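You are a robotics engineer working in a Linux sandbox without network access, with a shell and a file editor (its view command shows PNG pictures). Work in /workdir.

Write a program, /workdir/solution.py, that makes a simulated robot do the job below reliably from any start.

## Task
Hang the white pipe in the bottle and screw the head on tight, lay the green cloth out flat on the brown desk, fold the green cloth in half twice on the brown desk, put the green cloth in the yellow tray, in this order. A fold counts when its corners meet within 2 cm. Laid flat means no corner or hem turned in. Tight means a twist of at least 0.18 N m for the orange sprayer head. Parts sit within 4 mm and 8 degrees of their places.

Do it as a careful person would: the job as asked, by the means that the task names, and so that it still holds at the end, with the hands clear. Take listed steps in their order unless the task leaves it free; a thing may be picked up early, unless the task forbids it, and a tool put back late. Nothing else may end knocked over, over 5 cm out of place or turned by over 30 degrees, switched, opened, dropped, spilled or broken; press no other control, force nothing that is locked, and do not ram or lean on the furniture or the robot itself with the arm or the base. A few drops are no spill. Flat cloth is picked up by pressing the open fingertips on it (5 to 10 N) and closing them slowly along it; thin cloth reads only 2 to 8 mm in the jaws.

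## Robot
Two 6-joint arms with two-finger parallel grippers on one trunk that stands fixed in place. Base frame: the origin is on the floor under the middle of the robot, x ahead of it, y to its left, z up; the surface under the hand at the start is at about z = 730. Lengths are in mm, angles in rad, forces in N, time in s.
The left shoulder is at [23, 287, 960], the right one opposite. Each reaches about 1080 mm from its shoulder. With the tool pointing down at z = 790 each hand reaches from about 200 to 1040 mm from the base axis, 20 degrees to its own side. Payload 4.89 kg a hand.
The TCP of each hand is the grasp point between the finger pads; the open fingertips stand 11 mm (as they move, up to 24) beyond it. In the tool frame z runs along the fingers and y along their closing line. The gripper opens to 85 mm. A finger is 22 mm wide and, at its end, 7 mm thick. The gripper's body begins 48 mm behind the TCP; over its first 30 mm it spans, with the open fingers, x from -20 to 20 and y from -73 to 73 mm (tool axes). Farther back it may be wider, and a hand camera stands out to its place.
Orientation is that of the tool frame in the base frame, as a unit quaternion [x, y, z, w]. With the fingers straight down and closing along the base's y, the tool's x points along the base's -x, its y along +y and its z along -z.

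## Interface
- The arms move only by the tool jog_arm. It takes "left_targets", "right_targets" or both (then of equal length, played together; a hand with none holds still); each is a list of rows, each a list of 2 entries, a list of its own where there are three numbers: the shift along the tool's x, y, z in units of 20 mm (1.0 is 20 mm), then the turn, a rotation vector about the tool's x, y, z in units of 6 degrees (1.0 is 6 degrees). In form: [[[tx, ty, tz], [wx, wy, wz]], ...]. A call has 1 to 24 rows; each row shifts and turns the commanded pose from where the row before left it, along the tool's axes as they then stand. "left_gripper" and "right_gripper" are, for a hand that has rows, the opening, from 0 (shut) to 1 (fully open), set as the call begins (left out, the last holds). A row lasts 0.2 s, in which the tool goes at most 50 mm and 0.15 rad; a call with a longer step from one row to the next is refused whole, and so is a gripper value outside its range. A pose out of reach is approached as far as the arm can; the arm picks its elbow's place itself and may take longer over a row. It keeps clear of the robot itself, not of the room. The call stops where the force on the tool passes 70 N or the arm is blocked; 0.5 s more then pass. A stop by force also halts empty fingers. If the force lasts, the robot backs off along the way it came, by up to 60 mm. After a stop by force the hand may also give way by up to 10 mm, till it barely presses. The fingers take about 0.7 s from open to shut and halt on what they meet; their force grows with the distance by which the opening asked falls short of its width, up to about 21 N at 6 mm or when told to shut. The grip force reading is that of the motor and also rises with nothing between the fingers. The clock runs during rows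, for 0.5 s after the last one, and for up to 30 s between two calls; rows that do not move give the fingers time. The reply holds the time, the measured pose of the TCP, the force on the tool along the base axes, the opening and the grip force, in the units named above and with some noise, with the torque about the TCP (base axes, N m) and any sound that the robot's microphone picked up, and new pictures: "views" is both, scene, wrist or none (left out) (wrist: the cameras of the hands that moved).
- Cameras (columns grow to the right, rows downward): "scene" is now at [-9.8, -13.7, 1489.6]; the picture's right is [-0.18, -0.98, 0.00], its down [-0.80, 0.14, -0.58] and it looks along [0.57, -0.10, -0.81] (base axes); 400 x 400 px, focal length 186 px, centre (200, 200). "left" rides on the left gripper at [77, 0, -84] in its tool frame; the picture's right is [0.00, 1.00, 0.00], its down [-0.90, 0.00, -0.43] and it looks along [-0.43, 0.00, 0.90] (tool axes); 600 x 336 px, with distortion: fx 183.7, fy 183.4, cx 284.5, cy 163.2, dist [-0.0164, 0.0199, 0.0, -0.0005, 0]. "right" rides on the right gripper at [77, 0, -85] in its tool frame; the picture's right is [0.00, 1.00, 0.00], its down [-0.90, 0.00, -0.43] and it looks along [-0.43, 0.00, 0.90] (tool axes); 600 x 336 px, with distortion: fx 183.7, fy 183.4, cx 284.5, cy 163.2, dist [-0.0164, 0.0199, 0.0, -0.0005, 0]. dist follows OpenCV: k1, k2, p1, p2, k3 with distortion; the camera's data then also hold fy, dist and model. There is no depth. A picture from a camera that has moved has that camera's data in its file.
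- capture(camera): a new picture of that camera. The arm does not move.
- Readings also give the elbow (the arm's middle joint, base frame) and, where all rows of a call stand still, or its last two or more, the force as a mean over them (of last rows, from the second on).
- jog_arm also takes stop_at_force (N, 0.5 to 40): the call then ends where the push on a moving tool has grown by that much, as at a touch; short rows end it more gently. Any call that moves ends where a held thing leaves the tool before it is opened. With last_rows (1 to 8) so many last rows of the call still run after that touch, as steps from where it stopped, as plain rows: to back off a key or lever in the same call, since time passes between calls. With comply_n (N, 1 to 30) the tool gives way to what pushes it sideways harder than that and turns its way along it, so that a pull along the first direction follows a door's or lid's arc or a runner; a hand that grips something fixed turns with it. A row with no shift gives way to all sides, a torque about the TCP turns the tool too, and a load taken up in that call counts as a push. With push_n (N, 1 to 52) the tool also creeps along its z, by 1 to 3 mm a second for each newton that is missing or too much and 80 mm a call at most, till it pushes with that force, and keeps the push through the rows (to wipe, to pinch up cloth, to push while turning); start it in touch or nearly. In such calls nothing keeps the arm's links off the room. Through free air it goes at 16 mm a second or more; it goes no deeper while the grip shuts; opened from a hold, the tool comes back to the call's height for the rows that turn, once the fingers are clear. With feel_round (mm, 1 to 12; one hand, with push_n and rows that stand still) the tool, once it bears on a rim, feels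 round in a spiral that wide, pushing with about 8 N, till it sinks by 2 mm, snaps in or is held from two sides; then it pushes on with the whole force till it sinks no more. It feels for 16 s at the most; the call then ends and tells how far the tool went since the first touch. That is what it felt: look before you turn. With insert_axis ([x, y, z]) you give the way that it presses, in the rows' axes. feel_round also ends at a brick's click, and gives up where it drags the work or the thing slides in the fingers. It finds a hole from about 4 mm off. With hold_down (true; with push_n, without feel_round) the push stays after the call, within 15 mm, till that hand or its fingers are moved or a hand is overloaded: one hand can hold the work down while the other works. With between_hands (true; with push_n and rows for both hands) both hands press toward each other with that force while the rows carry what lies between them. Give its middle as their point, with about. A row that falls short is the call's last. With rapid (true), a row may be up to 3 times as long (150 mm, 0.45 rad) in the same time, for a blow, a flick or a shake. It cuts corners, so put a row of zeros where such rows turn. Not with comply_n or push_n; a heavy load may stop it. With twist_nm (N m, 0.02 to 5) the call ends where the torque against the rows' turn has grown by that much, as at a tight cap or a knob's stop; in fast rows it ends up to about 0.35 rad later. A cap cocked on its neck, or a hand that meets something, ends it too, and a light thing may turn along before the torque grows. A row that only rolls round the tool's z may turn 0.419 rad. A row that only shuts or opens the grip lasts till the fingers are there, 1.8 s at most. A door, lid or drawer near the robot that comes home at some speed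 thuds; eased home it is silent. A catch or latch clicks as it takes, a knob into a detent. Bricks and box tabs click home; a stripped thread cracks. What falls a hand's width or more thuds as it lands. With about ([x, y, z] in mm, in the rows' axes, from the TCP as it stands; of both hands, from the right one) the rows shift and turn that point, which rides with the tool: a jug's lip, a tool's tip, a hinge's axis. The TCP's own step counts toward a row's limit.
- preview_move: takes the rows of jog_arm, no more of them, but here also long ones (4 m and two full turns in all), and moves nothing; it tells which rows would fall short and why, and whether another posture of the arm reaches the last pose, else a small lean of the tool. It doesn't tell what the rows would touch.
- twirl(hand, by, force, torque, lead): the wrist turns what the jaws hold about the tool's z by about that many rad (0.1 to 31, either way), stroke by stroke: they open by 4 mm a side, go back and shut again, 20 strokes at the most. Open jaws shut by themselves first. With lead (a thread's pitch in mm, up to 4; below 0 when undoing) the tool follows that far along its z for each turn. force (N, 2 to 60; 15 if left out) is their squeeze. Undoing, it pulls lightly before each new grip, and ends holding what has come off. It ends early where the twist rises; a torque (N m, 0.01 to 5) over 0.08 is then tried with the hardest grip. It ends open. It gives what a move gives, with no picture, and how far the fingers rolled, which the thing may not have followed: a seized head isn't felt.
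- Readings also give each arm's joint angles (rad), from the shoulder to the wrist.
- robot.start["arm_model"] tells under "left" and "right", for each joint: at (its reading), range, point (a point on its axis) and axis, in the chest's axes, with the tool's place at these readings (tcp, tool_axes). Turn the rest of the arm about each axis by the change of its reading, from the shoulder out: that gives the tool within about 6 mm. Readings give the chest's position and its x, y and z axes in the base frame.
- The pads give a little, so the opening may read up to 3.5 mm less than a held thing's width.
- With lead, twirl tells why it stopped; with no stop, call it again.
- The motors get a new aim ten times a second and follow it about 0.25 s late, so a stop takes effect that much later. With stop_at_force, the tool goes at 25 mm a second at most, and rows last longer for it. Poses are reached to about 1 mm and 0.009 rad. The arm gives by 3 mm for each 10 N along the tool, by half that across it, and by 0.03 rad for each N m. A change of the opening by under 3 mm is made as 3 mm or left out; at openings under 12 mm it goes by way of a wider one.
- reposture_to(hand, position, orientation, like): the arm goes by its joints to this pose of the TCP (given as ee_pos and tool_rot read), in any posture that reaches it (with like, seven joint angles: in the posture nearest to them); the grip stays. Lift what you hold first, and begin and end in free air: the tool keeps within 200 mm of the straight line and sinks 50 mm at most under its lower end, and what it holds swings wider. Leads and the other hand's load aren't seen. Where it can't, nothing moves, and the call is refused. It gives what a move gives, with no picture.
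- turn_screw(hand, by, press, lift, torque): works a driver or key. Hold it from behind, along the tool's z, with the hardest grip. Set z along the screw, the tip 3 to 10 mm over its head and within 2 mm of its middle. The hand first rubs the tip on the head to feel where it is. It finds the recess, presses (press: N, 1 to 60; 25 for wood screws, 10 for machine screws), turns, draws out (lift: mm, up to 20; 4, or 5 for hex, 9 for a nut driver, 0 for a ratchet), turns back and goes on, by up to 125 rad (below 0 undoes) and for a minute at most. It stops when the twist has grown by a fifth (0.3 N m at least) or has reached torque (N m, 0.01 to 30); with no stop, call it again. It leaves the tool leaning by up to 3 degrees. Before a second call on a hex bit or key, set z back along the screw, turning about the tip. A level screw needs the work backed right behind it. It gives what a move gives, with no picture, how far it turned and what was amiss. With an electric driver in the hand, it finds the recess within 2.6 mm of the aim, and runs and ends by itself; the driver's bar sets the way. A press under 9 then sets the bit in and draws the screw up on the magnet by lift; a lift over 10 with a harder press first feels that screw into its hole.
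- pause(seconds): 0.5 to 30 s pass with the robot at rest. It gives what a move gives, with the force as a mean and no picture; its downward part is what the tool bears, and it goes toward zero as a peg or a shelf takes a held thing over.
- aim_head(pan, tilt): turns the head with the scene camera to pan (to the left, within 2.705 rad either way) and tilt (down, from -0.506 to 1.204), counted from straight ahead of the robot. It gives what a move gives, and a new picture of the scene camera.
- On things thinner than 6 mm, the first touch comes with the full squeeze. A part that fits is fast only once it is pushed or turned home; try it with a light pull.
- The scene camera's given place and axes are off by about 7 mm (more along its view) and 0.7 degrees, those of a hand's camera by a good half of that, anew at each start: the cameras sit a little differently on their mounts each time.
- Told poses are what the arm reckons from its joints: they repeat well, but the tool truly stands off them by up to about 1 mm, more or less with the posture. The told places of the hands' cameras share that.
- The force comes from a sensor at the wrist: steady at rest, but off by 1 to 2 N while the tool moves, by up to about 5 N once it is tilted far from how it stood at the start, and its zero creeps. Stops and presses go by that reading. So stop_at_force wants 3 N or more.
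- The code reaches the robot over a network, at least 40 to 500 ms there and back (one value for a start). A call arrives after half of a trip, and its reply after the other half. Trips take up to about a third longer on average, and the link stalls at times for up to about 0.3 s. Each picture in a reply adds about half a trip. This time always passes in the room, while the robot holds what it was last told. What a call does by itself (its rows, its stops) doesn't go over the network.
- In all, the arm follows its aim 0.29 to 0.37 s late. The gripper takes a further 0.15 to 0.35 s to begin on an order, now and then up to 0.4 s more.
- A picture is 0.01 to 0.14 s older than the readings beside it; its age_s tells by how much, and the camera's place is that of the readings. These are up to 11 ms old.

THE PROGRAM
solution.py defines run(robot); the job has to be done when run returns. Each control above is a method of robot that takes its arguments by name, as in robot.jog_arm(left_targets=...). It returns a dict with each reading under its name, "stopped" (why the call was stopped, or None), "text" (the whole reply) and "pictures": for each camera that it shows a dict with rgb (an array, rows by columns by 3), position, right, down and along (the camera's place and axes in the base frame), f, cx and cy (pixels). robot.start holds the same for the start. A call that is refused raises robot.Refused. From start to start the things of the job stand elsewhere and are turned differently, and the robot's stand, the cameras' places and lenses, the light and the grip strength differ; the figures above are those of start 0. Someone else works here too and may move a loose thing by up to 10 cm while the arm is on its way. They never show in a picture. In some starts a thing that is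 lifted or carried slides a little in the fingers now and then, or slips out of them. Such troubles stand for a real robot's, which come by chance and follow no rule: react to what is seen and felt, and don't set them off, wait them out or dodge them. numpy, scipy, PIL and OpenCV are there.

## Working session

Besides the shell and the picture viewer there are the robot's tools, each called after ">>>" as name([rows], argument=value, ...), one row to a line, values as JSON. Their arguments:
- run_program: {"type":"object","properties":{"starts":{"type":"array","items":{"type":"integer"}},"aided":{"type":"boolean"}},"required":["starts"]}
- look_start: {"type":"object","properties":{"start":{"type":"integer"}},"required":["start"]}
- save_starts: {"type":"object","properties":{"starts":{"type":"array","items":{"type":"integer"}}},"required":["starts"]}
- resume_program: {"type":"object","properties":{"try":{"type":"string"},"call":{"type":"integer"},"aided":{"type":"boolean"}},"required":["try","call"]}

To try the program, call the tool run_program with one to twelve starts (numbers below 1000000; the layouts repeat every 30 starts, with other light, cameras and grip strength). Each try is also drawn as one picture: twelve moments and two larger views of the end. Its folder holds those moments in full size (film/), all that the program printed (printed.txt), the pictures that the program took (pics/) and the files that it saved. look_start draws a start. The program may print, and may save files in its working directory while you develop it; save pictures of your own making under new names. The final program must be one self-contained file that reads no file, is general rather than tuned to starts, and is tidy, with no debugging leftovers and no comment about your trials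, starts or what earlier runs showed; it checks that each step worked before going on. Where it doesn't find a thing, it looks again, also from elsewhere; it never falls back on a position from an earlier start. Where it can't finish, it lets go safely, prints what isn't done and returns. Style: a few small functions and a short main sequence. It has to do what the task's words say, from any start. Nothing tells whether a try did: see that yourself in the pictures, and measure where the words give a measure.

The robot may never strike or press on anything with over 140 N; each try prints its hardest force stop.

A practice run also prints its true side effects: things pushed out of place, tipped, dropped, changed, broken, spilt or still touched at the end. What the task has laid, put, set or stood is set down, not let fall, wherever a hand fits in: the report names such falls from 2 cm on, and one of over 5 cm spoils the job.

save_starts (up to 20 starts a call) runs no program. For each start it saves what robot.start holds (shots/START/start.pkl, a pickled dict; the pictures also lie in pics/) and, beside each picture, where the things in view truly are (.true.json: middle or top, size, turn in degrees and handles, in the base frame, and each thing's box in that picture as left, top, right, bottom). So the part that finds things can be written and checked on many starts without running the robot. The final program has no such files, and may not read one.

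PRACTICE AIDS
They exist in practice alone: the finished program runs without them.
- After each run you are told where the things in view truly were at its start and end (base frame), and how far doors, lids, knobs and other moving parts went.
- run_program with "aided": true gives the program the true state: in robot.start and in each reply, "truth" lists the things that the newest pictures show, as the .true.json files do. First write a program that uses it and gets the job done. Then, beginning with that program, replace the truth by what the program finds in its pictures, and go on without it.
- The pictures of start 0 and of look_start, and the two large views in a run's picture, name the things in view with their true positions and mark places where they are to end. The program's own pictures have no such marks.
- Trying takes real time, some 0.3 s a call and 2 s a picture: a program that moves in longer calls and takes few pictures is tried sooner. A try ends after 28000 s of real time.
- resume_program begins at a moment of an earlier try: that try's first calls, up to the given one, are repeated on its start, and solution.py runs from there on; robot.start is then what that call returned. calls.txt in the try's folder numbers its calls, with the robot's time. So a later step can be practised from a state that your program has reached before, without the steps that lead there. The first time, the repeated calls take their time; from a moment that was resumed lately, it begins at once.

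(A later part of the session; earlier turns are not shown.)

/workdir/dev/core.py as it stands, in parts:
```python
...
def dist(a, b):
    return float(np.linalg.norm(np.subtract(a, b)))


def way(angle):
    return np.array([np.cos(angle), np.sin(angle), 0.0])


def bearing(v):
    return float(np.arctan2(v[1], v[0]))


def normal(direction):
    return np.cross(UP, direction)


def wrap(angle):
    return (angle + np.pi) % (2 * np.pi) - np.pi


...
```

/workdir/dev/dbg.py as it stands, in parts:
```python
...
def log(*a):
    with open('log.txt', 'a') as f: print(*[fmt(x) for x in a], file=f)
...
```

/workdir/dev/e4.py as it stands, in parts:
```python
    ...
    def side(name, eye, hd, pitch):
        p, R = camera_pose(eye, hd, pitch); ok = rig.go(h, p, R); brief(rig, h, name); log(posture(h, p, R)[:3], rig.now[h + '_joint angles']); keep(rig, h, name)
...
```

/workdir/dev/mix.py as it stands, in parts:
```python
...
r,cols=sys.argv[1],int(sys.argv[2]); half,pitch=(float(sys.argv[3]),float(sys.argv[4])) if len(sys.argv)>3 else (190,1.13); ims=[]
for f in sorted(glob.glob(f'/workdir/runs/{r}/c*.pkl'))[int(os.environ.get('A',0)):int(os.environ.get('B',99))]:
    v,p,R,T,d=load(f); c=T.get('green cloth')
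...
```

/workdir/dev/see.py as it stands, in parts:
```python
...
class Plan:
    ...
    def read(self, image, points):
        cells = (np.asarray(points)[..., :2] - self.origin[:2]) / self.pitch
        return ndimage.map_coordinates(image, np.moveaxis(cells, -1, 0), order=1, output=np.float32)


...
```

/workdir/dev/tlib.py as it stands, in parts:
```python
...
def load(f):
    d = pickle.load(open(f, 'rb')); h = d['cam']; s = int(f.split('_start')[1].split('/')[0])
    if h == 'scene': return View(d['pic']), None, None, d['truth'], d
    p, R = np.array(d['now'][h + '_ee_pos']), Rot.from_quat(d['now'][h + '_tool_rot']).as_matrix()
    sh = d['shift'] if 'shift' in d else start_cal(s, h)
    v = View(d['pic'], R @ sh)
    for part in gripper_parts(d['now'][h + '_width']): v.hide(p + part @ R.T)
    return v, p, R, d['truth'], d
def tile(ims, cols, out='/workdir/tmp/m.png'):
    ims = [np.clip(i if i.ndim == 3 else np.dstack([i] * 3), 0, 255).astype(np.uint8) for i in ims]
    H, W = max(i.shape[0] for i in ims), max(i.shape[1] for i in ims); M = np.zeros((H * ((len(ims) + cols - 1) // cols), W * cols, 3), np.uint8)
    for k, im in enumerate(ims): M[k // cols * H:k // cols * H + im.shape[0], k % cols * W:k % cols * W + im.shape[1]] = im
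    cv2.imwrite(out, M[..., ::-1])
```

View /workdir/tmp/m.png

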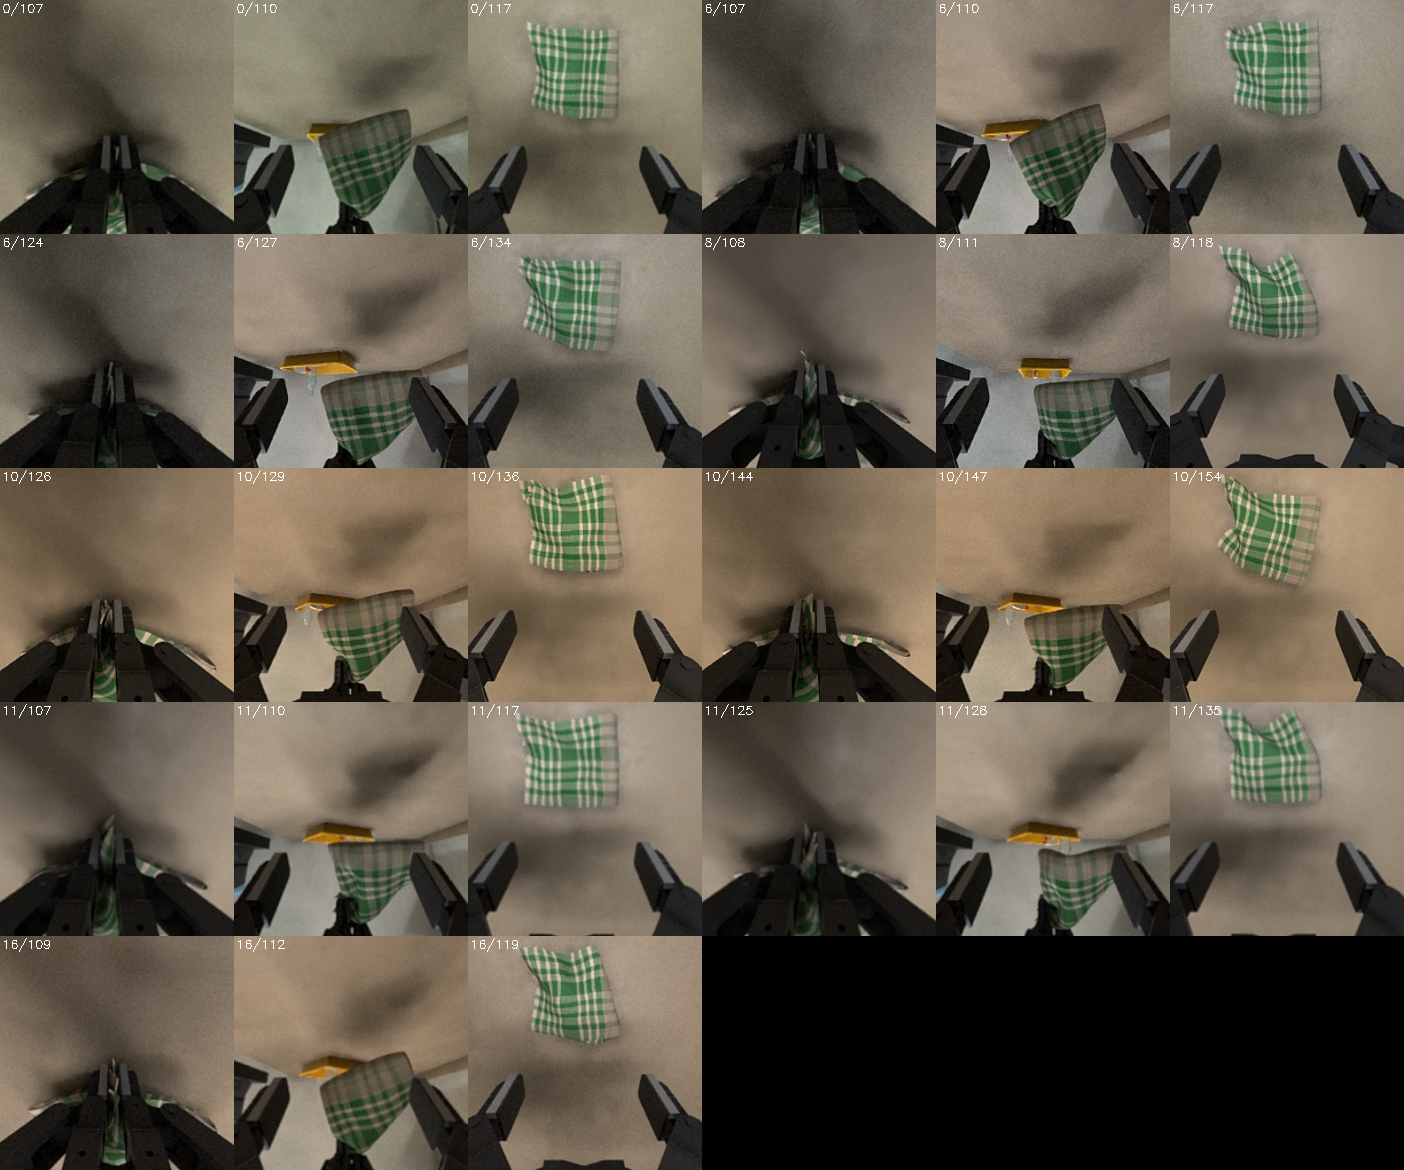

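```bash
cd /workdir/dev; cat sheet.py; for s in 3 4 5 9 14 11; do grep "capture" ../runs/040_start$s/log.txt | tail -9 | awk -v s=$s 'BEGIN{printf s": "} {printf $1" "$4"; "} END{print ""}' | sed 's/look_from<//g'; done
```

```text
#!/usr/bin/env python3
"""sheet.py run cols pitch half [who-substring] [starts]: top views of the survey captures, one row per start"""
exec(open('/workdir/dev/tlib.py').read())
run, cols, pitch, half = sys.argv[1], int(sys.argv[2]), float(sys.argv[3]), float(sys.argv[4]); key = sys.argv[5] if len(sys.argv) > 5 else 'survey'
ims = []
for r in sorted(glob.glob(f'/workdir/runs/{run}_start*'), key=lambda r: int(r.split('start')[1])):
    if len(sys.argv) > 6 and r.split('start')[1] not in sys.argv[6].split(','): continue
    row = []
    for f in sorted(glob.glob(r + '/c*.pkl')):
        d = pickle.load(open(f, 'rb'))
        if key not in d['who'] or d['cam'] == 'scene': continue
        v, p, R, T, d = load(f); c = T.get('green cloth')
        ctr = np.array(c['centre'] if c else v.eye, float); P = Plan(v, ctr, half, 731, pitch)
        im = np.ascontiguousarray(np.clip(P.rgb[::-1, ::-1] * 115 / max(np.median(P.rgb[P.seen]), 30), 0, 255).astype(np.uint8))
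        for i, k in enumerate(c['own_corners'] if c else []):
            u = (int((ctr[1] + half - k[1]) / pitch), int((ctr[0] + half - k[0]) / pitch))
            cv2.circle(im, u, 2, (255, 0, 0), -1); cv2.putText(im, str(i), (u[0] + 3, u[1] - 3), 0, .35, (255, 255, 0))
        cv2.putText(im, r.split('start')[1] + '/' + f[-7:-4] + (' %.2f' % c['lies_open'] if c else ''), (2, 10), 0, .35, (255, 255, 255)); row.append(im)
    if cols > 0: ims += (row + [np.zeros((1, 1, 3))] * cols)[:cols] if len(row) <= cols else row[-cols:]
    else: ims += row
tile(ims, int(os.environ.get('W', abs(cols))))
3: #30 survey<unfurl; #44 survey<lay_flat; #61 survey<lay_flat; #69 survey<lay_flat; #76 edge_middle<fold_once; #77 edge_middle<fold_once; #91 survey<fold_once; #105 survey<fold_twice; #117 survey<fold_twice; 
4: #141 survey<lay_flat; #149 survey<lay_flat; #167 survey<lay_flat; #175 survey<lay_flat; #182 edge_middle<fold_once; #183 edge_middle<fold_once; #197 survey<fold_once; #211 survey<fold_twice; #223 survey<fold_twice; 
5: #17 survey<unfurl; #30 survey<unfurl; #44 survey<lay_flat; #52 survey<lay_flat; #59 edge_middle<fold_once; #60 edge_middle<fold_once; #74 survey<fold_once; #88 survey<fold_twice; #100 survey<fold_twice; 
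9: #35 survey<unfurl; #48 survey<unfurl; #62 survey<lay_flat; #70 survey<lay_flat; #77 edge_middle<fold_once; #78 edge_middle<fold_once; #92 survey<fold_once; #106 survey<fold_twice; #118 survey<fold_twice; 
14: #45 survey<lay_flat; #53 survey<lay_flat; #70 survey<lay_flat; #78 survey<lay_flat; #85 edge_middle<fold_once; #86 edge_middle<fold_once; #100 survey<fold_once; #114 survey<fold_twice; #126 survey<fold_twice; 
11: #73 survey<fold_once; #87 survey<fold_twice; #99 survey<fold_twice; #107 transfer; #110 transfer; #117 survey<transfer; #125 transfer; #128 transfer; #135 survey<transfer; 
```

```bash
cd /workdir/dev; W=8 python3 sheet.py 040 4 2 175 survey 3,4,5,9,14,10
```

```text
(no output)
```

View /workdir/tmp/m.png

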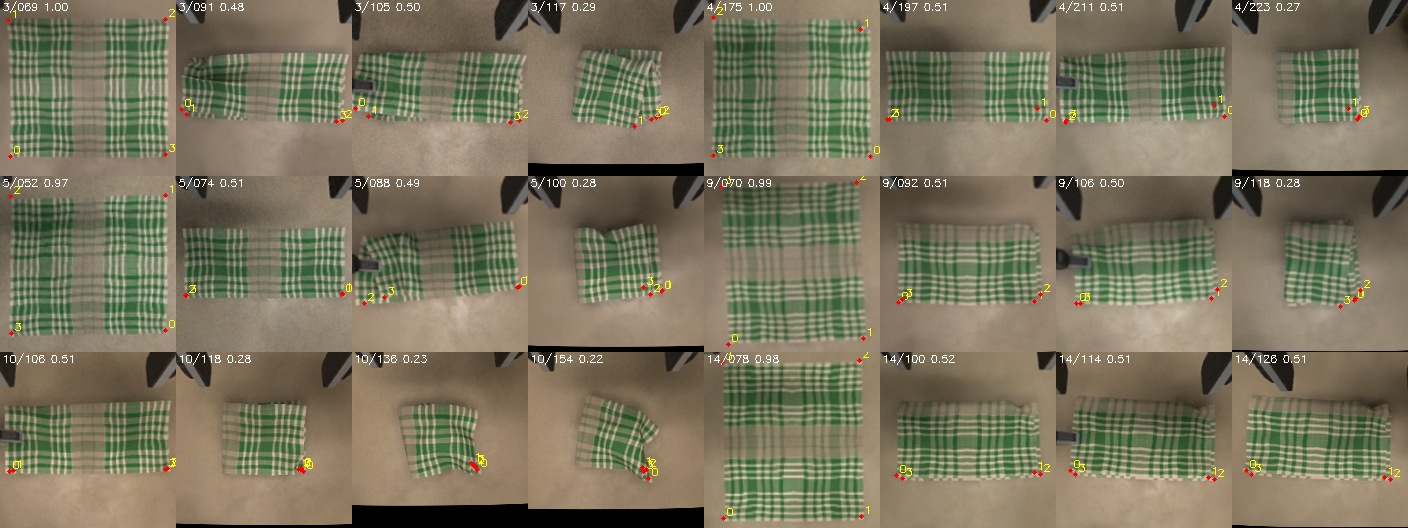

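```bash
cd /workdir/dev; cat > t_h.py <<'EOF'
import sys,glob,re,json,numpy as np
for r in sorted(glob.glob(f'/workdir/runs/{sys.argv[1]}_start*'), key=lambda r: int(r.split('start')[1])):
    K=None; out=[]
    L=open(r+'/log.txt').read().split('\n')
    for i,l in enumerate(L):
        m=re.search(r'cloth (\[\[.*\]\])',l)
        if m: K=np.array(json.loads(m.group(1)))+.5
        if 'fling<fling_both<fold_once  ' in l: out.append('endF '+' '.join(re.findall(r'(\d+\.\d\] F\[[^\]]*\])',l)))
        if l.startswith('! F1'):
            o=K[np.argsort(-K[:,1])]; out.append('pairs '+' '.join(str((a-b).astype(int).tolist()) for a,b in (o[:2],o[2:]))); K1=o
        if 'touch_down<pinch_all<scoop' in l and 'stop_at' in l:
            p=np.array(json.loads(re.search(r' r (\[[^\]]*\])',l).group(1))); F=K1[:2].mean(0); f=K1[2:].mean(0)-F; f[2]=0; f/=np.linalg.norm(f); s=np.array([-f[1],f[0],0])
            out.append('helper in %.0f side %.0f z %.1f'%((p-F)@f-7.4,(p-F)@s,p[2]))
        if 'pinch_all<scoop' in l and 'push_n' in l: out.append(re.search(r' w[0-9.]+ g\d+',l).group(0))
    print(r.split('start')[1], *out)
EOF
python3 t_h.py 040
```

```text
0 endF 758.7] F[-1, 0, 0] 758.4] F[0, 0, 1] pairs [2, 3, 0] [-6, 1, 4] helper in 34 side 123 z 757.0  w2.5 g21
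1 endF 759.2] F[-1, -1, 1] 759.8] F[0, 0, 1] pairs [2, 6, -1] [4, 1, -6] helper in 32 side 121 z 757.4  w2.0 g37
3 endF 760.0] F[-1, -1, 3] 758.5] F[0, 0, 2] pairs [11, 10, -5] [-1, 12, 12] helper in 27 side 110 z 756.0  w2.7 g33
4 endF 759.3] F[-1, 0, 2] 759.1] F[-1, 1, 2] pairs [1, 4, -2] [23, 18, 0] helper in 38 side 124 z 756.9  w2.0 g22
5 endF 760.0] F[-1, 0, 0] 759.4] F[0, 0, 0] pairs [1, 2, 0] [2, 0, -3] helper in 32 side 122 z 757.7  w2.4 g24
6 endF 759.1] F[0, 0, 1] 759.0] F[0, 0, 1] pairs [2, 2, -1] [3, 2, -1] helper in 34 side 122 z 757.0  w3.5 g22
8 endF 759.5] F[-1, 0, 2] 759.0] F[0, 0, 2] pairs [3, 1, 0] [2, 0, -4] helper in 35 side 122 z 756.5  w2.0 g30
9 endF 759.7] F[0, -1, 3] 758.9] F[0, 0, 1] pairs [-5, 9, 6] [-15, 12, 6] helper in 32 side 143 z 756.4  w2.1 g28
10 endF 759.6] F[-1, 0, 1] 759.1] F[0, 0, 1] pairs [-15, 1, 1] [-4, 4, 8] helper in 31 side 119 z 756.8  w2.4 g31
11 endF 759.5] F[0, 0, 1] 759.9] F[-1, 0, 0] pairs [3, 1, -1] [7, 3, 0] helper in 33 side 120 z 757.2  w2.8 g23
14 endF 759.8] F[-2, 0, 3] 759.8] F[-1, 0, 0] pairs [7, 11, 2] [3, 12, 5] helper in 33 side 148 z 757.2  w0.0 g17
16 endF 759.1] F[0, 0, 1] 759.0] F[0, 0, 0] pairs [2, 3, -1] [-5, 1, 7] helper in 30 side 125 z 757.1  w1.9 g23
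```

```bash
cd /workdir/dev
cat tlib.py; cat e5.py e6.py e7.py | cut -c1-220; ls ../runs/020_start0; python3 - <<'EOF'
import pickle
d=pickle.load(open('/workdir/shots/0/start.pkl','rb'))
print(d.keys()); print(d['pictures']['scene'].keys())
EOF
```

```text
import pickle, glob, copy, sys, os
exec(open('/workdir/dev/core.py').read()); exec(open('/workdir/dev/see.py').read())
np.set_printoptions(precision=1, suppress=True, linewidth=170)
_cal = {}
def start_cal(s, h):
    if (s, h) not in _cal:
        d = pickle.load(open(f'/workdir/shots/{s}/start.pkl', 'rb'))
        _cal[s, h] = camera_error(View(d['pictures'][h]), np.array(d[h + '_ee_pos']), Rot.from_quat(d[h + '_tool_rot']).as_matrix())
    return _cal[s, h]
def load(f):
    d = pickle.load(open(f, 'rb')); h = d['cam']; s = int(f.split('_start')[1].split('/')[0])
    if h == 'scene': return View(d['pic']), None, None, d['truth'], d
    p, R = np.array(d['now'][h + '_ee_pos']), Rot.from_quat(d['now'][h + '_tool_rot']).as_matrix()
    sh = d['shift'] if 'shift' in d else start_cal(s, h)
    v = View(d['pic'], R @ sh)
    for part in gripper_parts(d['now'][h + '_width']): v.hide(p + part @ R.T)
    return v, p, R, d['truth'], d
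def tile(ims, cols, out='/workdir/tmp/m.png'):
    ims = [np.clip(i if i.ndim == 3 else np.dstack([i] * 3), 0, 255).astype(np.uint8) for i in ims]
    H, W = max(i.shape[0] for i in ims), max(i.shape[1] for i in ims); M = np.zeros((H * ((len(ims) + cols - 1) // cols), W * cols, 3), np.uint8)
    for k, im in enumerate(ims): M[k // cols * H:k // cols * H + im.shape[0], k % cols * W:k % cols * W + im.shape[1]] = im
    cv2.imwrite(out, M[..., ::-1])
def preview(rig, hand, route):
    poses = [rig.pose(hand)]
    for goal in route:
        poses += glide(hand, poses[-1], goal, 22 // len(route))
    return rig.robot.preview_move(**{hand + '_targets': to_rows(poses[0], poses[1:])})
def run(robot):
    robot = Spy(robot)
    rig = Rig(robot); T = things(robot.start); h = 'right'
    bo = np.array(T['small bottle']['centre']); pi = np.array(T['suction pipe']['centre']); he = np.array(T['orange sprayer head']['centre'])
    th = np.radians(T['yellow tray']['yaw']); psi = th - np.pi / 2
    d = -way(psi) * np.cos(0.07) - UP * np.sin(0.07)
    F = pi - 65 * d
    R = tool_down(psi, way(psi) * 0.2)
    g = F - d * 14; p = g - R[:, 2] * 13
    rig.go('left', [450, 400, 1100])
    rig.go(h, at(p, 1000), R, grip=30)
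    rig.settle(h, p - R[:, 2] * 60, R)
    rig.settle(h, p, R)
    rig.grip(h, 0, 3)
    p0, R0 = rig.pose(h); Ft = R0.T @ (F - p0); dt = R0.T @ d; log(Ft, dt)
    rig.go(h, at(p, 1000)); rig.look(h)
    rig.go(h, at(bo, 1070), tool_down(np.pi))
    good = []
    for rel in np.radians([180, 150, 120, 90, 60, 30, -30, -45, -60, -90, -120, -150]):
        hd = bearing(bo - [60, -420, 0]) + rel
        R = tool_down(hd, -way(hd) * np.arctan2(-dt[0], dt[2]))
        log('rel', np.degrees(rel), *posture(h, at(bo, 1060), R))
        r = preview(rig, h, [(at(bo, 1070), tool_down(hd)), (at(bo, 1044) - R @ Ft, R), (at(bo, 886) - R @ Ft, R)])
    log({k: v for k, v in r.items() if k != 'truth'})
    hd = bearing(bo - [60, -420, 0]) + np.radians(180)
    R = tool_down(hd, -way(hd) * np.arctan2(-dt[0], dt[2]))
    rig.go(h, at(bo, 1070), tool_down(hd))
    rig.settle(h, at(bo, 884 + 160) - R @ Ft, R); rig.look(h)
    bo = np.array(robot.truth['small bottle']['centre'])
    rig.go(h, at(bo, 884 + 60) - R @ Ft, R, step=10); rig.look(h)
    rig.go(h, at(bo, 884 + 4) - R @ Ft, R, step=8); rig.look(h)
    rig.grip(h, 35, 2)
    rig.shift(h, [0, 0, 70]); rig.look(h)
    # head
    axis = he + 14.5 * way(th)
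    R = tool_down(th + np.pi)
    if abs(posture(h, at(axis, 790), R)[2]) > 2.0: R = tool_down(th)
    rig.go(h, at(axis, 1000), R, grip=50)
    rig.settle(h, at(axis, 850), R); rig.look(h)
    rig.settle(h, at(axis, 785), R); rig.look(h)
    rig.grip(h, 0, 3)
    rig.go(h, at(axis, 970)); rig.look(h)
    R0 = tool_down(bearing(bo - [60, -420, 0]) - 0.6)
    bo = np.array(robot.truth['small bottle']['centre'])
    rig.settle(h, at(bo, 965), R0); rig.look(h)
    rig.go(h, at(bo, 900), R0, step=4, stop_at_force=5)
    rig.jog({h: [STILL] * 5}, push_n=20)
    for stroke in range(4):
        for i in range(5):
            rig.jog({h: [[[0, 0, 0], [0, 0, 1.25]]] * 8 + [STILL] * 3}, push_n=20, twist_nm=0.3)
            if rig.now['stopped']: break
        if rig.now['stopped']: break
        p, R = rig.pose(h)
        rig.jog({h: [[[0, 0, -0.3], [0, 0, 0]]]}); rig.grip(h, 60, 2)
        rig.go(h, at(bo, p[2] + 45)); 
        hd = heading_and_lean(R)[0]
        for k in (1, 2): rig.go(h, at(bo, p[2] + 45), tool_down(hd + k * np.pi / 2))
        rig.settle(h, at(bo, p[2]), tool_down(hd + np.pi)); rig.grip(h, 0, 3)
        rig.jog({h: [STILL] * 5}, push_n=20)
        for i in range(3):
            rig.jog({h: [[[0, 0, 0], [0, 0, 1.25]]] * 8 + [STILL] * 3}, push_n=20, twist_nm=0.3)
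            if rig.now['stopped']: break
        break
    rig.look(h)
def run(robot):
    robot = Spy(robot)
    rig = Rig(robot); h = 'right'
    rig.shift(h, [0, 0, 80]); rig.look(h)
    T = robot.truth
    bo = np.array(T['small bottle']['centre']); he = np.array(T['orange sprayer head']['centre']); th = np.radians(T['orange sprayer head']['yaw'])
    axis = he + 14.5 * way(th)
    R = tool_down(th + np.pi)
    rig.settle(h, at(axis, 850), R); rig.look(h)
    rig.settle(h, at(axis, 785), R); rig.look(h)
    rig.grip(h, 0, 3)
    rig.go(h, at(axis, 970)); rig.look(h)
    R0 = tool_down(bearing(bo - [60, -420, 0]) - 0.6)
    bo = np.array(robot.truth['small bottle']['centre'])
    rig.settle(h, at(bo, 965), R0); rig.look(h)
    rig.go(h, at(bo, 900), R0, step=4, stop_at_force=5)
    rig.jog({h: [STILL] * 5}, push_n=20)
    for stroke in range(4):
        for i in range(5 if stroke == 0 else 3):
            rig.jog({h: [[[0, 0, 0], [0, 0, 2.5]]] * 4 + [STILL] * 3}, push_n=20, twist_nm=0.3)
            if rig.now['stopped']: break
        if rig.now['stopped']: break
        p, R = rig.pose(h)
        rig.jog({h: [[[0, 0, -0.3], [0, 0, 0]]]}); rig.grip(h, 60, 2)
        rig.go(h, at(bo, p[2] + 45)); 
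        hd = heading_and_lean(R)[0]
        rig.settle(h, at(bo, p[2] + 45), tool_down(hd + np.pi))
        rig.settle(h, at(bo, p[2]), tool_down(hd + np.pi)); rig.grip(h, 0, 3)
        rig.jog({h: [STILL] * 5}, push_n=20)
    rig.jog({h: [STILL] * 5})
    rig.look(h)
    for i in range(4):
        rig.jog({h: [[[0, 0, 0], [0, 0, 0.25]]] * 4 + [STILL] * 4}, push_n=20)
def run(robot):
    robot = Spy(robot)
    rig = Rig(robot); h = 'right'
    p, R = rig.pose(h); bo = np.array([514, -255, 809.])
    rig.jog({h: [[[0, 0, -0.3], [0, 0, 0]]]}); rig.grip(h, 60, 2)
    rig.go(h, at(bo, p[2] + 45))
    hd = heading_and_lean(R)[0]
    rig.go(h, at(bo, p[2] + 45), tool_down(hd + np.pi))
    rig.settle(h, at(bo, p[2]), tool_down(hd + np.pi)); rig.grip(h, 0, 3)
    rig.jog({h: [[[0, 0, 0], [0, 0, 3]]] * 5}, push_n=8)
    a = bearing(bo - [60, 420, 0]) - 0.15
    RL = tool_down(a + np.pi, -way(a) * np.radians(62))
    pl = at(bo, 812) - RL[:, 2] * 8
    log(*posture('left', pl, RL))
    rig.go('left', pl - RL[:, 2] * 120 + [0, 0, 60], RL); rig.look('left')
    rig.go('left', pl - RL[:, 2] * 60, RL); rig.look('left')
    rig.go('left', pl, RL, step=10, stop_at_force=6); rig.look('left'); rig.look('right')
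    robot.aim_head(pan=-0.4, tilt=0.9)
    rig.grip('left', 0, 3)
    for i in range(14):
        rig.jog({h: [[[0, 0, 0], [0, 0, 0.25 if i else 1]]] * 4 + [STILL] * 3}, push_n=8)
        log('   left T', rig.now['left_torque'], 'right T', rig.now['right_torque'])
c003.pkl
c005.pkl
c007.pkl
c009.pkl
c012.pkl
c014.pkl
c016.pkl
c018.pkl
calls.txt
film
film.png
log.txt
pics
printed.txt
solution.py
dict_keys(['stopped', 'text', 't', 'left_ee_pos', 'left_tool_rot', 'left_ft_force', 'left_torque', 'left_width', 'left_grasp_force', 'left_joint angles', 'left_elbow', 'right_ee_pos', 'right_tool_rot', 'right_ft_force', 'right_torque', 'right_width', 'right_grasp_force', 'right_joint angles', 'right_elbow', 'chest position', 'chest axes', 'head pan, tilt', 'pictures', 'arm_model'])
dict_keys(['position', 'right', 'down', 'along', 'f', 'cx', 'cy', 'age_s', 'rgb'])
```

```bash
cd /workdir/dev; cat > t_v.py <<'EOF'
exec(open('/workdir/dev/tlib.py').read())
ims=[]
for s in (0,5):
    for f in sorted(glob.glob(f'/workdir/runs/020_start{s}/c*.pkl')):
        d=pickle.load(open(f,'rb'))
        if d['cam']=='right':
            ims.append(np.asarray(d['pic']['rgb'])[:, 125:445]); print(f, np.round(d['pic']['position']), np.round(d['pic']['along'],2))
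tile(ims,4)
EOF
python3 t_v.py
```

```text
/workdir/runs/020_start0/c003.pkl [ 557. -332. 1130.] [ 0.2 -0.  -1. ]
/workdir/runs/020_start0/c005.pkl [ 566. -323. 1051.] [-0.  -0.1 -1. ]
/workdir/runs/020_start0/c007.pkl [ 567. -343. 1051.] [ 0.   0.1 -1. ]
/workdir/runs/020_start0/c009.pkl [ 557. -333. 1045.] [ 0.1  0.  -1. ]
/workdir/runs/020_start5/c003.pkl [ 725. -269. 1130.] [ 0.2 -0.  -1. ]
/workdir/runs/020_start5/c005.pkl [ 736. -259. 1051.] [-0.  -0.1 -1. ]
/workdir/runs/020_start5/c007.pkl [ 736. -278. 1051.] [-0.   0.1 -1. ]
/workdir/runs/020_start5/c009.pkl [ 726. -269. 1046.] [ 0.1 -0.  -1. ]
```

View /workdir/tmp/m.png

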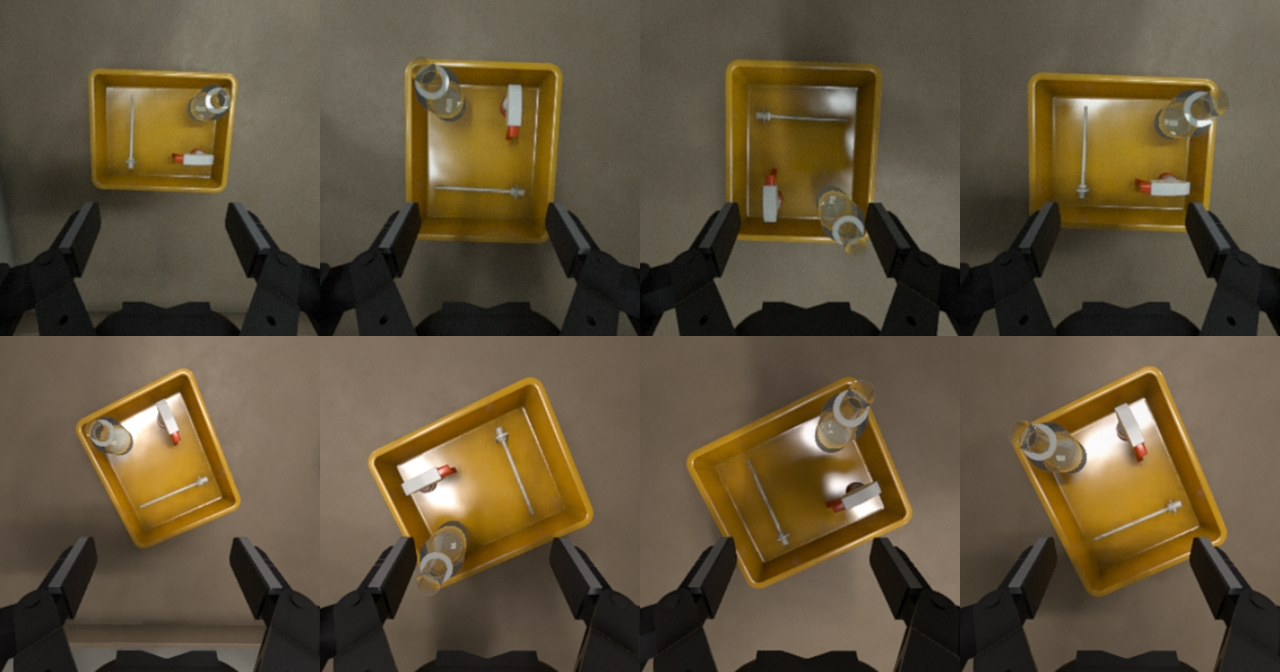

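```bash
cd /workdir/dev; python3 - <<'EOF'
import pickle, json, glob, numpy as np
d=pickle.load(open('/workdir/shots/0/start.pkl','rb'))
for j in d['arm_model']['right']['joints'] if 'joints' in d['arm_model']['right'] else d['arm_model']['right'].items(): print(j)
for s in range(30):
    T={}
    for f in glob.glob(f'/workdir/shots/{s}/pics/*scene*.true.json'):
        j=json.load(open(f)); j=j if isinstance(j,list) else j.get('things',j)
        T={x['name']:x for x in j}
    b=np.array(T['small bottle']['centre'][:2]); t=np.array(T['yellow tray']['centre'][:2])
    print(s, 'L%d/%d R%d wall%d'%(np.linalg.norm(b-[60,420]), np.linalg.norm(t-[60,420]), np.linalg.norm(b-[60,-420]), b[1]-(T['brown desk']['centre'][1]-605)), end=' | ')
print(); print({k:v for k,v in T['orange sprayer head'].items()}); print(T['small bottle']); print(T['suction pipe'])
EOF
grep -h "push_n': 20" ../runs/00[89]_start0/log.txt ../runs/01[01]_start0/log.txt | sed 's/.*} r//' | cut -c1-70 | tail -22
```

```text
('at', [-0.11816, 0.19495, 0.0, 1.3905, 1.58668, 1.57341, -0.11886])
('range', [[-2.96706, 2.96706], [-1.65806, 1.95477], [0.0, 0.0], [0.03491, 2.86234], [-1.15192, 4.76475], [-2.96706, 2.96706], [-3.05433, 3.05433]])
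('point', [[60.0, -420.0, 0.0], [76.3, -283.0, 0.0], [76.3, -283.0, 0.0], [142.6, -422.8, 417.0], [531.8, -468.9, 411.2], [546.8, -342.8, 411.2], [646.2, -354.9, 311.3]])
('axis', [[0.0, 0.0, 1.0], [0.1178, 0.993, 0.0], [0.0, 0.0, 0.0], [0.1178, 0.993, 0.0], [-0.1178, -0.993, 0.0], [-0.993, 0.1178, -0.0013], [0.001, -0.0027, -1.0]])
('slides', [False, False, False, False, False, False, False])
('tcp', [646.3, -355.3, 169.3])
('tool_axes', [[-1.0, -0.0007, -0.001], [-0.0007, 1.0, -0.0027], [0.001, -0.0027, -1.0]])
 [514.0, -255.1, 927.6] F[0, 0, 19] Tz0.01 w24.8 g21
 [514.5, -254.4, 927.2] F[0, 0, 20] Tz0.01 w24.8 g21
 [514.3, -254.7, 926.3] F[0, 0, 19] Tz0.01 w24.8 g21
 [514.5, -255.3, 925.8] F[0, 0, 19] Tz-0.01 w24.8 g21
 [514.6, -255.1, 925.2] F[1, 0, 19] Tz0.01 w24.8 g20
 [514.0, -254.9, 924.9] F[0, 0, 19] Tz0.01 w24.8 g20
 [514.4, -254.9, 924.3] F[0, 0, 22] Tz0.00 w24.8 g21
 [514.4, -254.6, 923.8] F[0, 1, 20] Tz0.02 w24.8 g20
 [514.0, -255.2, 923.5] F[1, 1, 19] Tz0.01 w24.8 g21
 [514.1, -254.8, 923.2] F[0, 0, 19] Tz0.00 w24.8 g21
 [514.0, -255.1, 922.7] F[0, 1, 19] Tz0.00 w24.8 g21
 [514.2, -255.0, 921.8] F[0, 0, 22] Tz0.00 w24.8 g21
 [514.0, -255.1, 921.3] F[0, 1, 21] Tz0.00 w24.8 g21
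 [514.7, -254.2, 920.4] F[-1, 0, 19] Tz0.01 w24.8 g21
 [514.5, -254.6, 919.6] F[-1, 1, 19] Tz0.01 w24.8 g20
 [514.2, -254.0, 919.4] F[0, 0, 19] Tz0.01 w24.8 g21
 [514.6, -254.1, 919.1] F[1, 0, 21] Tz0.01 w24.8 g21
 [513.9, -254.9, 918.6] F[-2, -1, 19] Tz0.01 w24.8 g21
 [514.2, -254.7, 918.6] F[0, 1, 19] Tz0.00 w24.8 g21
 [513.7, -254.9, 918.5] F[0, 1, 19] Tz0.00 w24.8 g21
 [514.1, -254.8, 918.4] F[1, 1, 22] Tz0.00 w24.8 g21
 [514.1, -254.6, 918.3] F[0, 0, 19] Tz0.01 w24.8 g20Traceback (most recent call last):
  File "<stdin>", line 10, in <module>
KeyError: 'centre'
```

```bash
cd /workdir/dev; python3 - <<'EOF'
import pickle, json, glob, numpy as np
for s in range(30):
    for f in glob.glob(f'/workdir/shots/{s}/pics/*scene*.true.json'):
        j=json.load(open(f)); j=j if isinstance(j,list) else j.get('things',j)
        T={x['name']:x for x in j}
    if s==0: print(T['brown desk']); print(T['orange sprayer head']); print(T['small bottle']); print(T['suction pipe'])
    b=np.array(T['small bottle']['centre'][:2]); t=np.array(T['yellow tray']['centre'][:2]); D=T['brown desk']
    print(s, 'L%d/%d R%d wall%d'%(np.linalg.norm(b-[60,420]), np.linalg.norm(t-[60,420]), np.linalg.norm(b-[60,-420]), b[1]-((D.get('top') or D.get('top_centre'))[1]-605)), end=' | ')
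EOF
for r in 008 009 010 011; do echo; echo $r; grep -h "push_n" ../runs/${r}_start*/log.txt | sed "s/.*push_n': \([0-9]*\).*} r/\1/" | cut -c1-60 | tail -7; done
```

```text
{'name': 'brown desk', 'top': [613.0, -95.0, 730.0], 'size': [1180.0, 826.0], 'yaw': -90.0}
{'name': 'orange sprayer head', 'centre': [613.0, -270.0, 764.0], 'size': [79.0, 32.0, 60.0], 'yaw': 88.0, 'tilt': 0, 'foot_top_z': [734.0, 794.0], 'box': [219, 171, 234, 183]}
{'name': 'small bottle', 'centre': [513.0, -252.0, 809.0], 'size': [54.0, 54.0, 150.0], 'yaw': 88.0, 'tilt': 0, 'foot_top_z': [734.0, 884.0], 'box': [222, 173, 235, 198]}
{'name': 'suction pipe', 'centre': [563.0, -395.0, 741.0], 'size': [23.0, 23.0, 154.0], 'yaw': 88.0, 'tilt': 86, 'foot_top_z': [723.0, 760.0], 'box': [246, 171, 256, 194]}
0 L810/907 R483 wall448 | 1 L837/921 R571 wall527 | 2 L766/787 R374 wall384 | 3 L889/958 R508 wall383 | 4 L783/859 R627 wall469 | 5 L993/964 R629 wall399 | 6 L859/820 R383 wall298 | 7 L1123/1027 R695 wall186 | 8 L1047/950 R606 wall215 | 9 L1007/1033 R550 wall226 | 10 L901/940 R380 wall202 | 11 L949/888 R643 wall310 | 12 L861/957 R513 wall365 | 
008

009

010
20 [516.2, -256.8, 922.9] F[-1, 0, 19] Tz-0.01 w0.0 g11
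20 [516.0, -256.6, 923.2] F[-1, 0, 19] Tz0.01 w0.0 g11
20 [516.5, -256.2, 923.2] F[0, 2, 19] Tz0.01 w0.0 g11
20 [516.3, -256.5, 923.0] F[-1, 0, 19] Tz0.00 w0.0 g11
20 [516.8, -256.6, 923.0] F[0, 0, 19] Tz0.01 w0.0 g11
20 [517.0, -256.1, 922.8] F[0, 2, 20] Tz-0.01 w0.0 g11
20 [517.4, -256.1, 922.9] F[1, 1, 19] Tz0.00 w0.0 g11

011
20 [514.2, -254.0, 919.4] F[0, 0, 19] Tz0.01 w24.8 g21
20 [514.6, -254.1, 919.1] F[1, 0, 21] Tz0.01 w24.8 g21
20 [513.9, -254.9, 918.6] F[-2, -1, 19] Tz0.01 w24.8 g21
20 [514.2, -254.7, 918.6] F[0, 1, 19] Tz0.00 w24.8 g21
20 [513.7, -254.9, 918.5] F[0, 1, 19] Tz0.00 w24.8 g21
20 [514.1, -254.8, 918.4] F[1, 1, 22] Tz0.00 w24.8 g21
20 [514.1, -254.6, 918.3] F[0, 0, 19] Tz0.01 w24.8 g20Traceback (most recent call last):
  File "<stdin>", line 7, in <module>
KeyError: 'yellow tray'
```

```bash
cd /workdir/dev; grep -h "= .*\(head\|bottle\)" ../runs/011_start*/log.txt | tail -12 | cut -c1-150; echo; grep -h -e "= .*\(head\|bottle\)" -e "right T" ../runs/012_start*/log.txt | cut -c1-150 | head -32; tail -12 ../runs/011_start0/printed.txt | cut -c1-300
```

```text
      = bottle [515, -254, 809] y78 t0 pipe [515, -255, 823] y-69 t0 head [526, -243, 902] y-134 t0
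      = bottle [515, -255, 809] y77 t0 pipe [515, -255, 823] y-70 t0 head [530, -258, 902] y166 t0 tray [567, -340, 756] y87 t0
      = bottle [515, -255, 809] y31 t0 pipe [514, -255, 823] y-116 t0 head [519, -269, 902] y107 t0
      = bottle [515, -255, 809] y-28 t0 pipe [515, -254, 823] y-175 t0 head [504, -266, 902] y47 t0 tray [566, -340, 756] y87 t0
      = pipe [514, -255, 823] y-176 t0 head [503, -266, 902] y47 t0
      = pipe [514, -254, 823] y-176 t0 head [504, -266, 902] y47 t0
      = bottle [514, -254, 809] y-28 t0 head [503, -265, 902] y47 t0
      = bottle [515, -254, 809] y-28 t0 pipe [515, -254, 823] y-176 t0 head [505, -265, 902] y47 t0 tray [567, -340, 756] y87 t0
      = bottle [516, -254, 809] y-34 t0 pipe [515, -253, 823] y179 t0 head [504, -264, 902] y41 t0
      = bottle [515, -254, 809] y-40 t0 pipe [515, -254, 823] y173 t0 head [503, -263, 902] y35 t0
      = bottle [516, -254, 809] y-45 t0 pipe [516, -254, 823] y167 t0 head [502, -262, 902] y29 t0
      = bottle [516, -254, 809] y-51 t0 pipe [516, -254, 823] y161 t0 head [502, -260, 902] y23 t0

      = bottle [515, -255, 809] y-28 t0 pipe [514, -255, 823] y-176 t0 head [503, -266, 902] y47 t0 tray [566, -340, 756] y87 t0 cloth [[619, 189, 734
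      = pipe [514, -254, 823] y-176 t0 head [504, -266, 902] y47 t0
      = bottle [516, -256, 809] y-118 t0 pipe [516, -256, 823] y95 t0 head [504, -245, 902] y-43 t0
      = bottle [516, -255, 809] y-118 t0 tray [566, -339, 756] y87 t0
      = bottle [515, -257, 809] y-118 t0 pipe [515, -256, 823] y94 t0
      = bottle [514, -257, 809] y-119 t0 pipe [515, -256, 823] y93 t0 head [505, -244, 902] y-50 t0 tray [566, -340, 756] y87 t0
   left T [0.22, 0.21, -0.44] right T [-0.08, -0.04, 0.36]
      = head [505, -243, 902] y-54 t0
   left T [0.42, 0.02, -0.42] right T [-0.08, 0.17, 0.4]
      = bottle [514, -257, 809] y-121 t0 pipe [514, -256, 823] y91 t0 head [506, -243, 902] y-59 t0
   left T [0.15, 0.04, -0.76] right T [-0.24, 0.41, 0.66]
      = bottle [513, -255, 809] y-126 t0 pipe [514, -255, 823] y86 t0 head [507, -241, 902] y-65 t0
   left T [0.19, 0.16, -0.72] right T [-0.01, 0.17, 0.6]
      = bottle [513, -254, 809] y-131 t0 pipe [514, -254, 823] y80 t0 head [508, -240, 902] y-71 t0
   left T [0.21, 0.05, -0.66] right T [0.11, 0.25, 0.54]
      = bottle [513, -254, 809] y-137 t0 pipe [514, -254, 823] y74 t0 head [511, -239, 902] y-77 t0
   left T [0.13, 0.07, -0.5] right T [0.13, 0.11, 0.41]
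      = bottle [513, -254, 809] y-142 t0 pipe [514, -254, 823] y69 t0 head [512, -239, 902] y-83 t0
   left T [0.21, 0.02, -0.71] right T [0.0, 0.26, 0.61]
      = bottle [513, -254, 809] y-146 t0 pipe [514, -254, 823] y65 t0 head [513, -239, 902] y-88 t0
   left T [0.12, 0.02, -0.79] right T [-0.09, 0.28, 0.69]
      = bottle [513, -254, 809] y-151 t1 pipe [514, -254, 823] y59 t1 head [515, -239, 902] y-94 t1
   left T [0.24, 0.13, -0.84] right T [-0.06, 0.15, 0.78]
      = bottle [513, -254, 809] y-157 t0 pipe [514, -253, 823] y54 t0 head [516, -239, 902] y-100 t0
   left T [0.14, 0.09, -0.76] right T [0.01, 0.3, 0.66]
      = bottle [513, -253, 809] y-162 t1 pipe [514, -254, 823] y48 t1 head [518, -240, 902] y-107 t1
   left T [0.18, 0.1, -0.65] right T [0.08, 0.14, 0.57]
      = bottle [513, -253, 809] y-168 t0 pipe [514, -254, 823] y42 t0 head [520, -240, 902] y-113 t0
   left T [0.18, 0.01, -0.48] right T [0.16, 0.23, 0.45]
      = bottle [513, -254, 809] y-173 t1 pipe [514, -254, 823] y37 t1 head [521, -241, 902] y-118 t1
   left T [0.18, 0.22, -0.76] right T [0.0, 0.12, 0.73]
      = bottle [513, -254, 809] y-178 t1 pipe [514, -254, 823] y32 t1 head [522, -242, 902] y-124 t1 tray [565, -340, 756] y87 t0
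```

```bash
cd /workdir/dev; cat >> tlib.py <<'EOF'
import json
def start_truth(s):
    T = {}
    for f in sorted(glob.glob(f'/workdir/shots/{s}/pics/*.true.json')):
        j = json.load(open(f)); T.update({x['name']: x for x in (j if isinstance(j, list) else j['things'])})
    return T
EOF
cat > t_r.py <<'EOF'
exec(open('/workdir/dev/tlib.py').read())
for s in range(30):
    T=start_truth(s); b=np.array(T['small bottle']['centre']); a=np.radians(T['small bottle']['yaw']); u=way(a); v=normal(u)
    t=b-79*u-56*v; D=T['brown desk']['top']; wall=D[1]-605
    near=min(dist((t+i*80*u+j*58*v)[:2],[60,420]) for i in (1,-1) for j in (1,-1))
    p=t-62*u; psi=wrap(bearing(-v)-bearing(p-[60,-420,0]))
    print(s, 'L%d/%d R%d w%d pw%d psi%d'%(dist(b[:2],[60,420]), near, dist(b[:2],[60,-420]), b[1]-wall, (p-70*v)[1]-wall, np.degrees(psi)), '' if 'yellow tray' in T else 'NOTRAY', end=' | ' if s%3<2 else '\n')
EOF
python3 t_r.py; python3 - <<'EOF'
exec(open('/workdir/dev/tlib.py').read())
tile([pickle.load(open(f'/workdir/shots/{s}/start.pkl','rb'))['pictures']['scene']['rgb'][40:330,40:380] for s in (7,13,10,21,27,15,22,4)],4)
EOF
```

```text
0 L810/808 R483 w448 pw302 psi-4  | 1 L837/834 R571 w527 pw345 psi-30  | 2 L766/687 R374 w384 pw463 psi54 
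3 L889/872 R508 w383 pw375 psi41  | 4 L783/777 R627 w469 pw481 psi32  | 5 L993/882 R629 w399 pw572 psi101 
6 L859/746 R383 w298 pw461 psi89  | 7 L1123/929 R695 w186 pw333 psi168  | 8 L1047/852 R606 w215 pw362 psi163 
9 L1007/934 R550 w226 pw311 psi73  | 10 L901/840 R380 w202 pw240 psi60  | 11 L949/795 R643 w310 pw284 psi-142 
12 L861/859 R513 w365 pw206 psi-7  | 13 L991/989 R593 w375 pw212 psi-1 NOTRAY | 14 L967/869 R787 w412 pw263 psi-93 
15 L1057/903 R713 w237 pw211 psi-133  | 16 L812/810 R556 w491 pw302 psi-44  | 17 L1022/1020 R683 w355 pw186 psi-8 
18 L822/821 R646 w446 pw441 psi30  | 19 L876/806 R481 w431 pw510 psi62  | 20 L907/905 R504 w311 pw172 psi7 
21 L1047/939 R744 w326 pw202 psi-95  | 22 L875/790 R559 w380 pw249 psi-100  | 23 L939/745 R638 w317 pw455 psi154 
24 L966/888 R462 w221 pw303 psi73  | 25 L922/920 R645 w441 pw261 psi-23  | 26 L922/920 R571 w338 pw169 psi-10 
27 L1030/871 R606 w337 pw383 psi-156  | 28 L803/801 R507 w469 pw341 psi0  | 29 L945/847 R595 w279 pw425 psi85 
```

View /workdir/tmp/m.png

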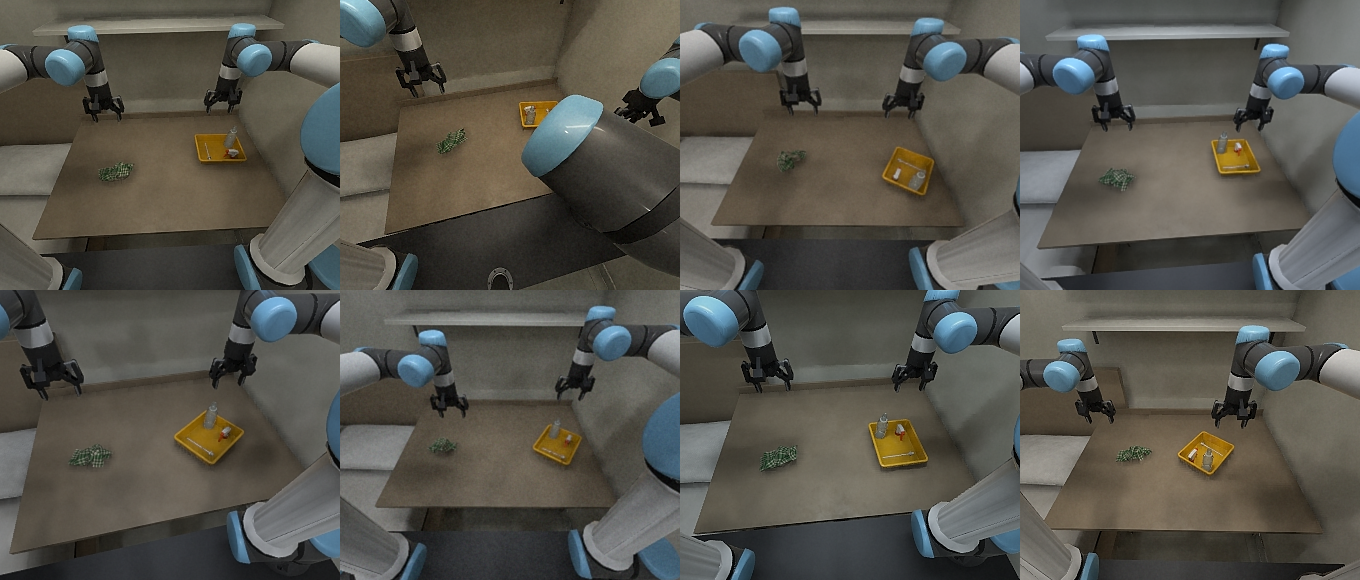

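```bash
cd /workdir/dev
cat > t_v.py <<'EOF'
exec(open('/workdir/dev/tlib.py').read())
ims=[]
for r in ('007_start0','009_start0','011_start0'):
    for f in sorted(glob.glob(f'/workdir/runs/{r}/c*.pkl')):
        d=pickle.load(open(f,'rb'))
        if d.get('cam')=='right':
            im=np.ascontiguousarray(np.asarray(d['pic']['rgb'])[60:, 175:395]); cv2.putText(im, r[:3]+'/'+f[-7:-4]+' z%d'%d['now']['right_ee_pos'][2], (2, 12), 0, .4, (255, 255, 255)); ims.append(im)
print(len(ims)); tile(ims[:18],6)
EOF
python3 t_v.py
```

```text
6
```

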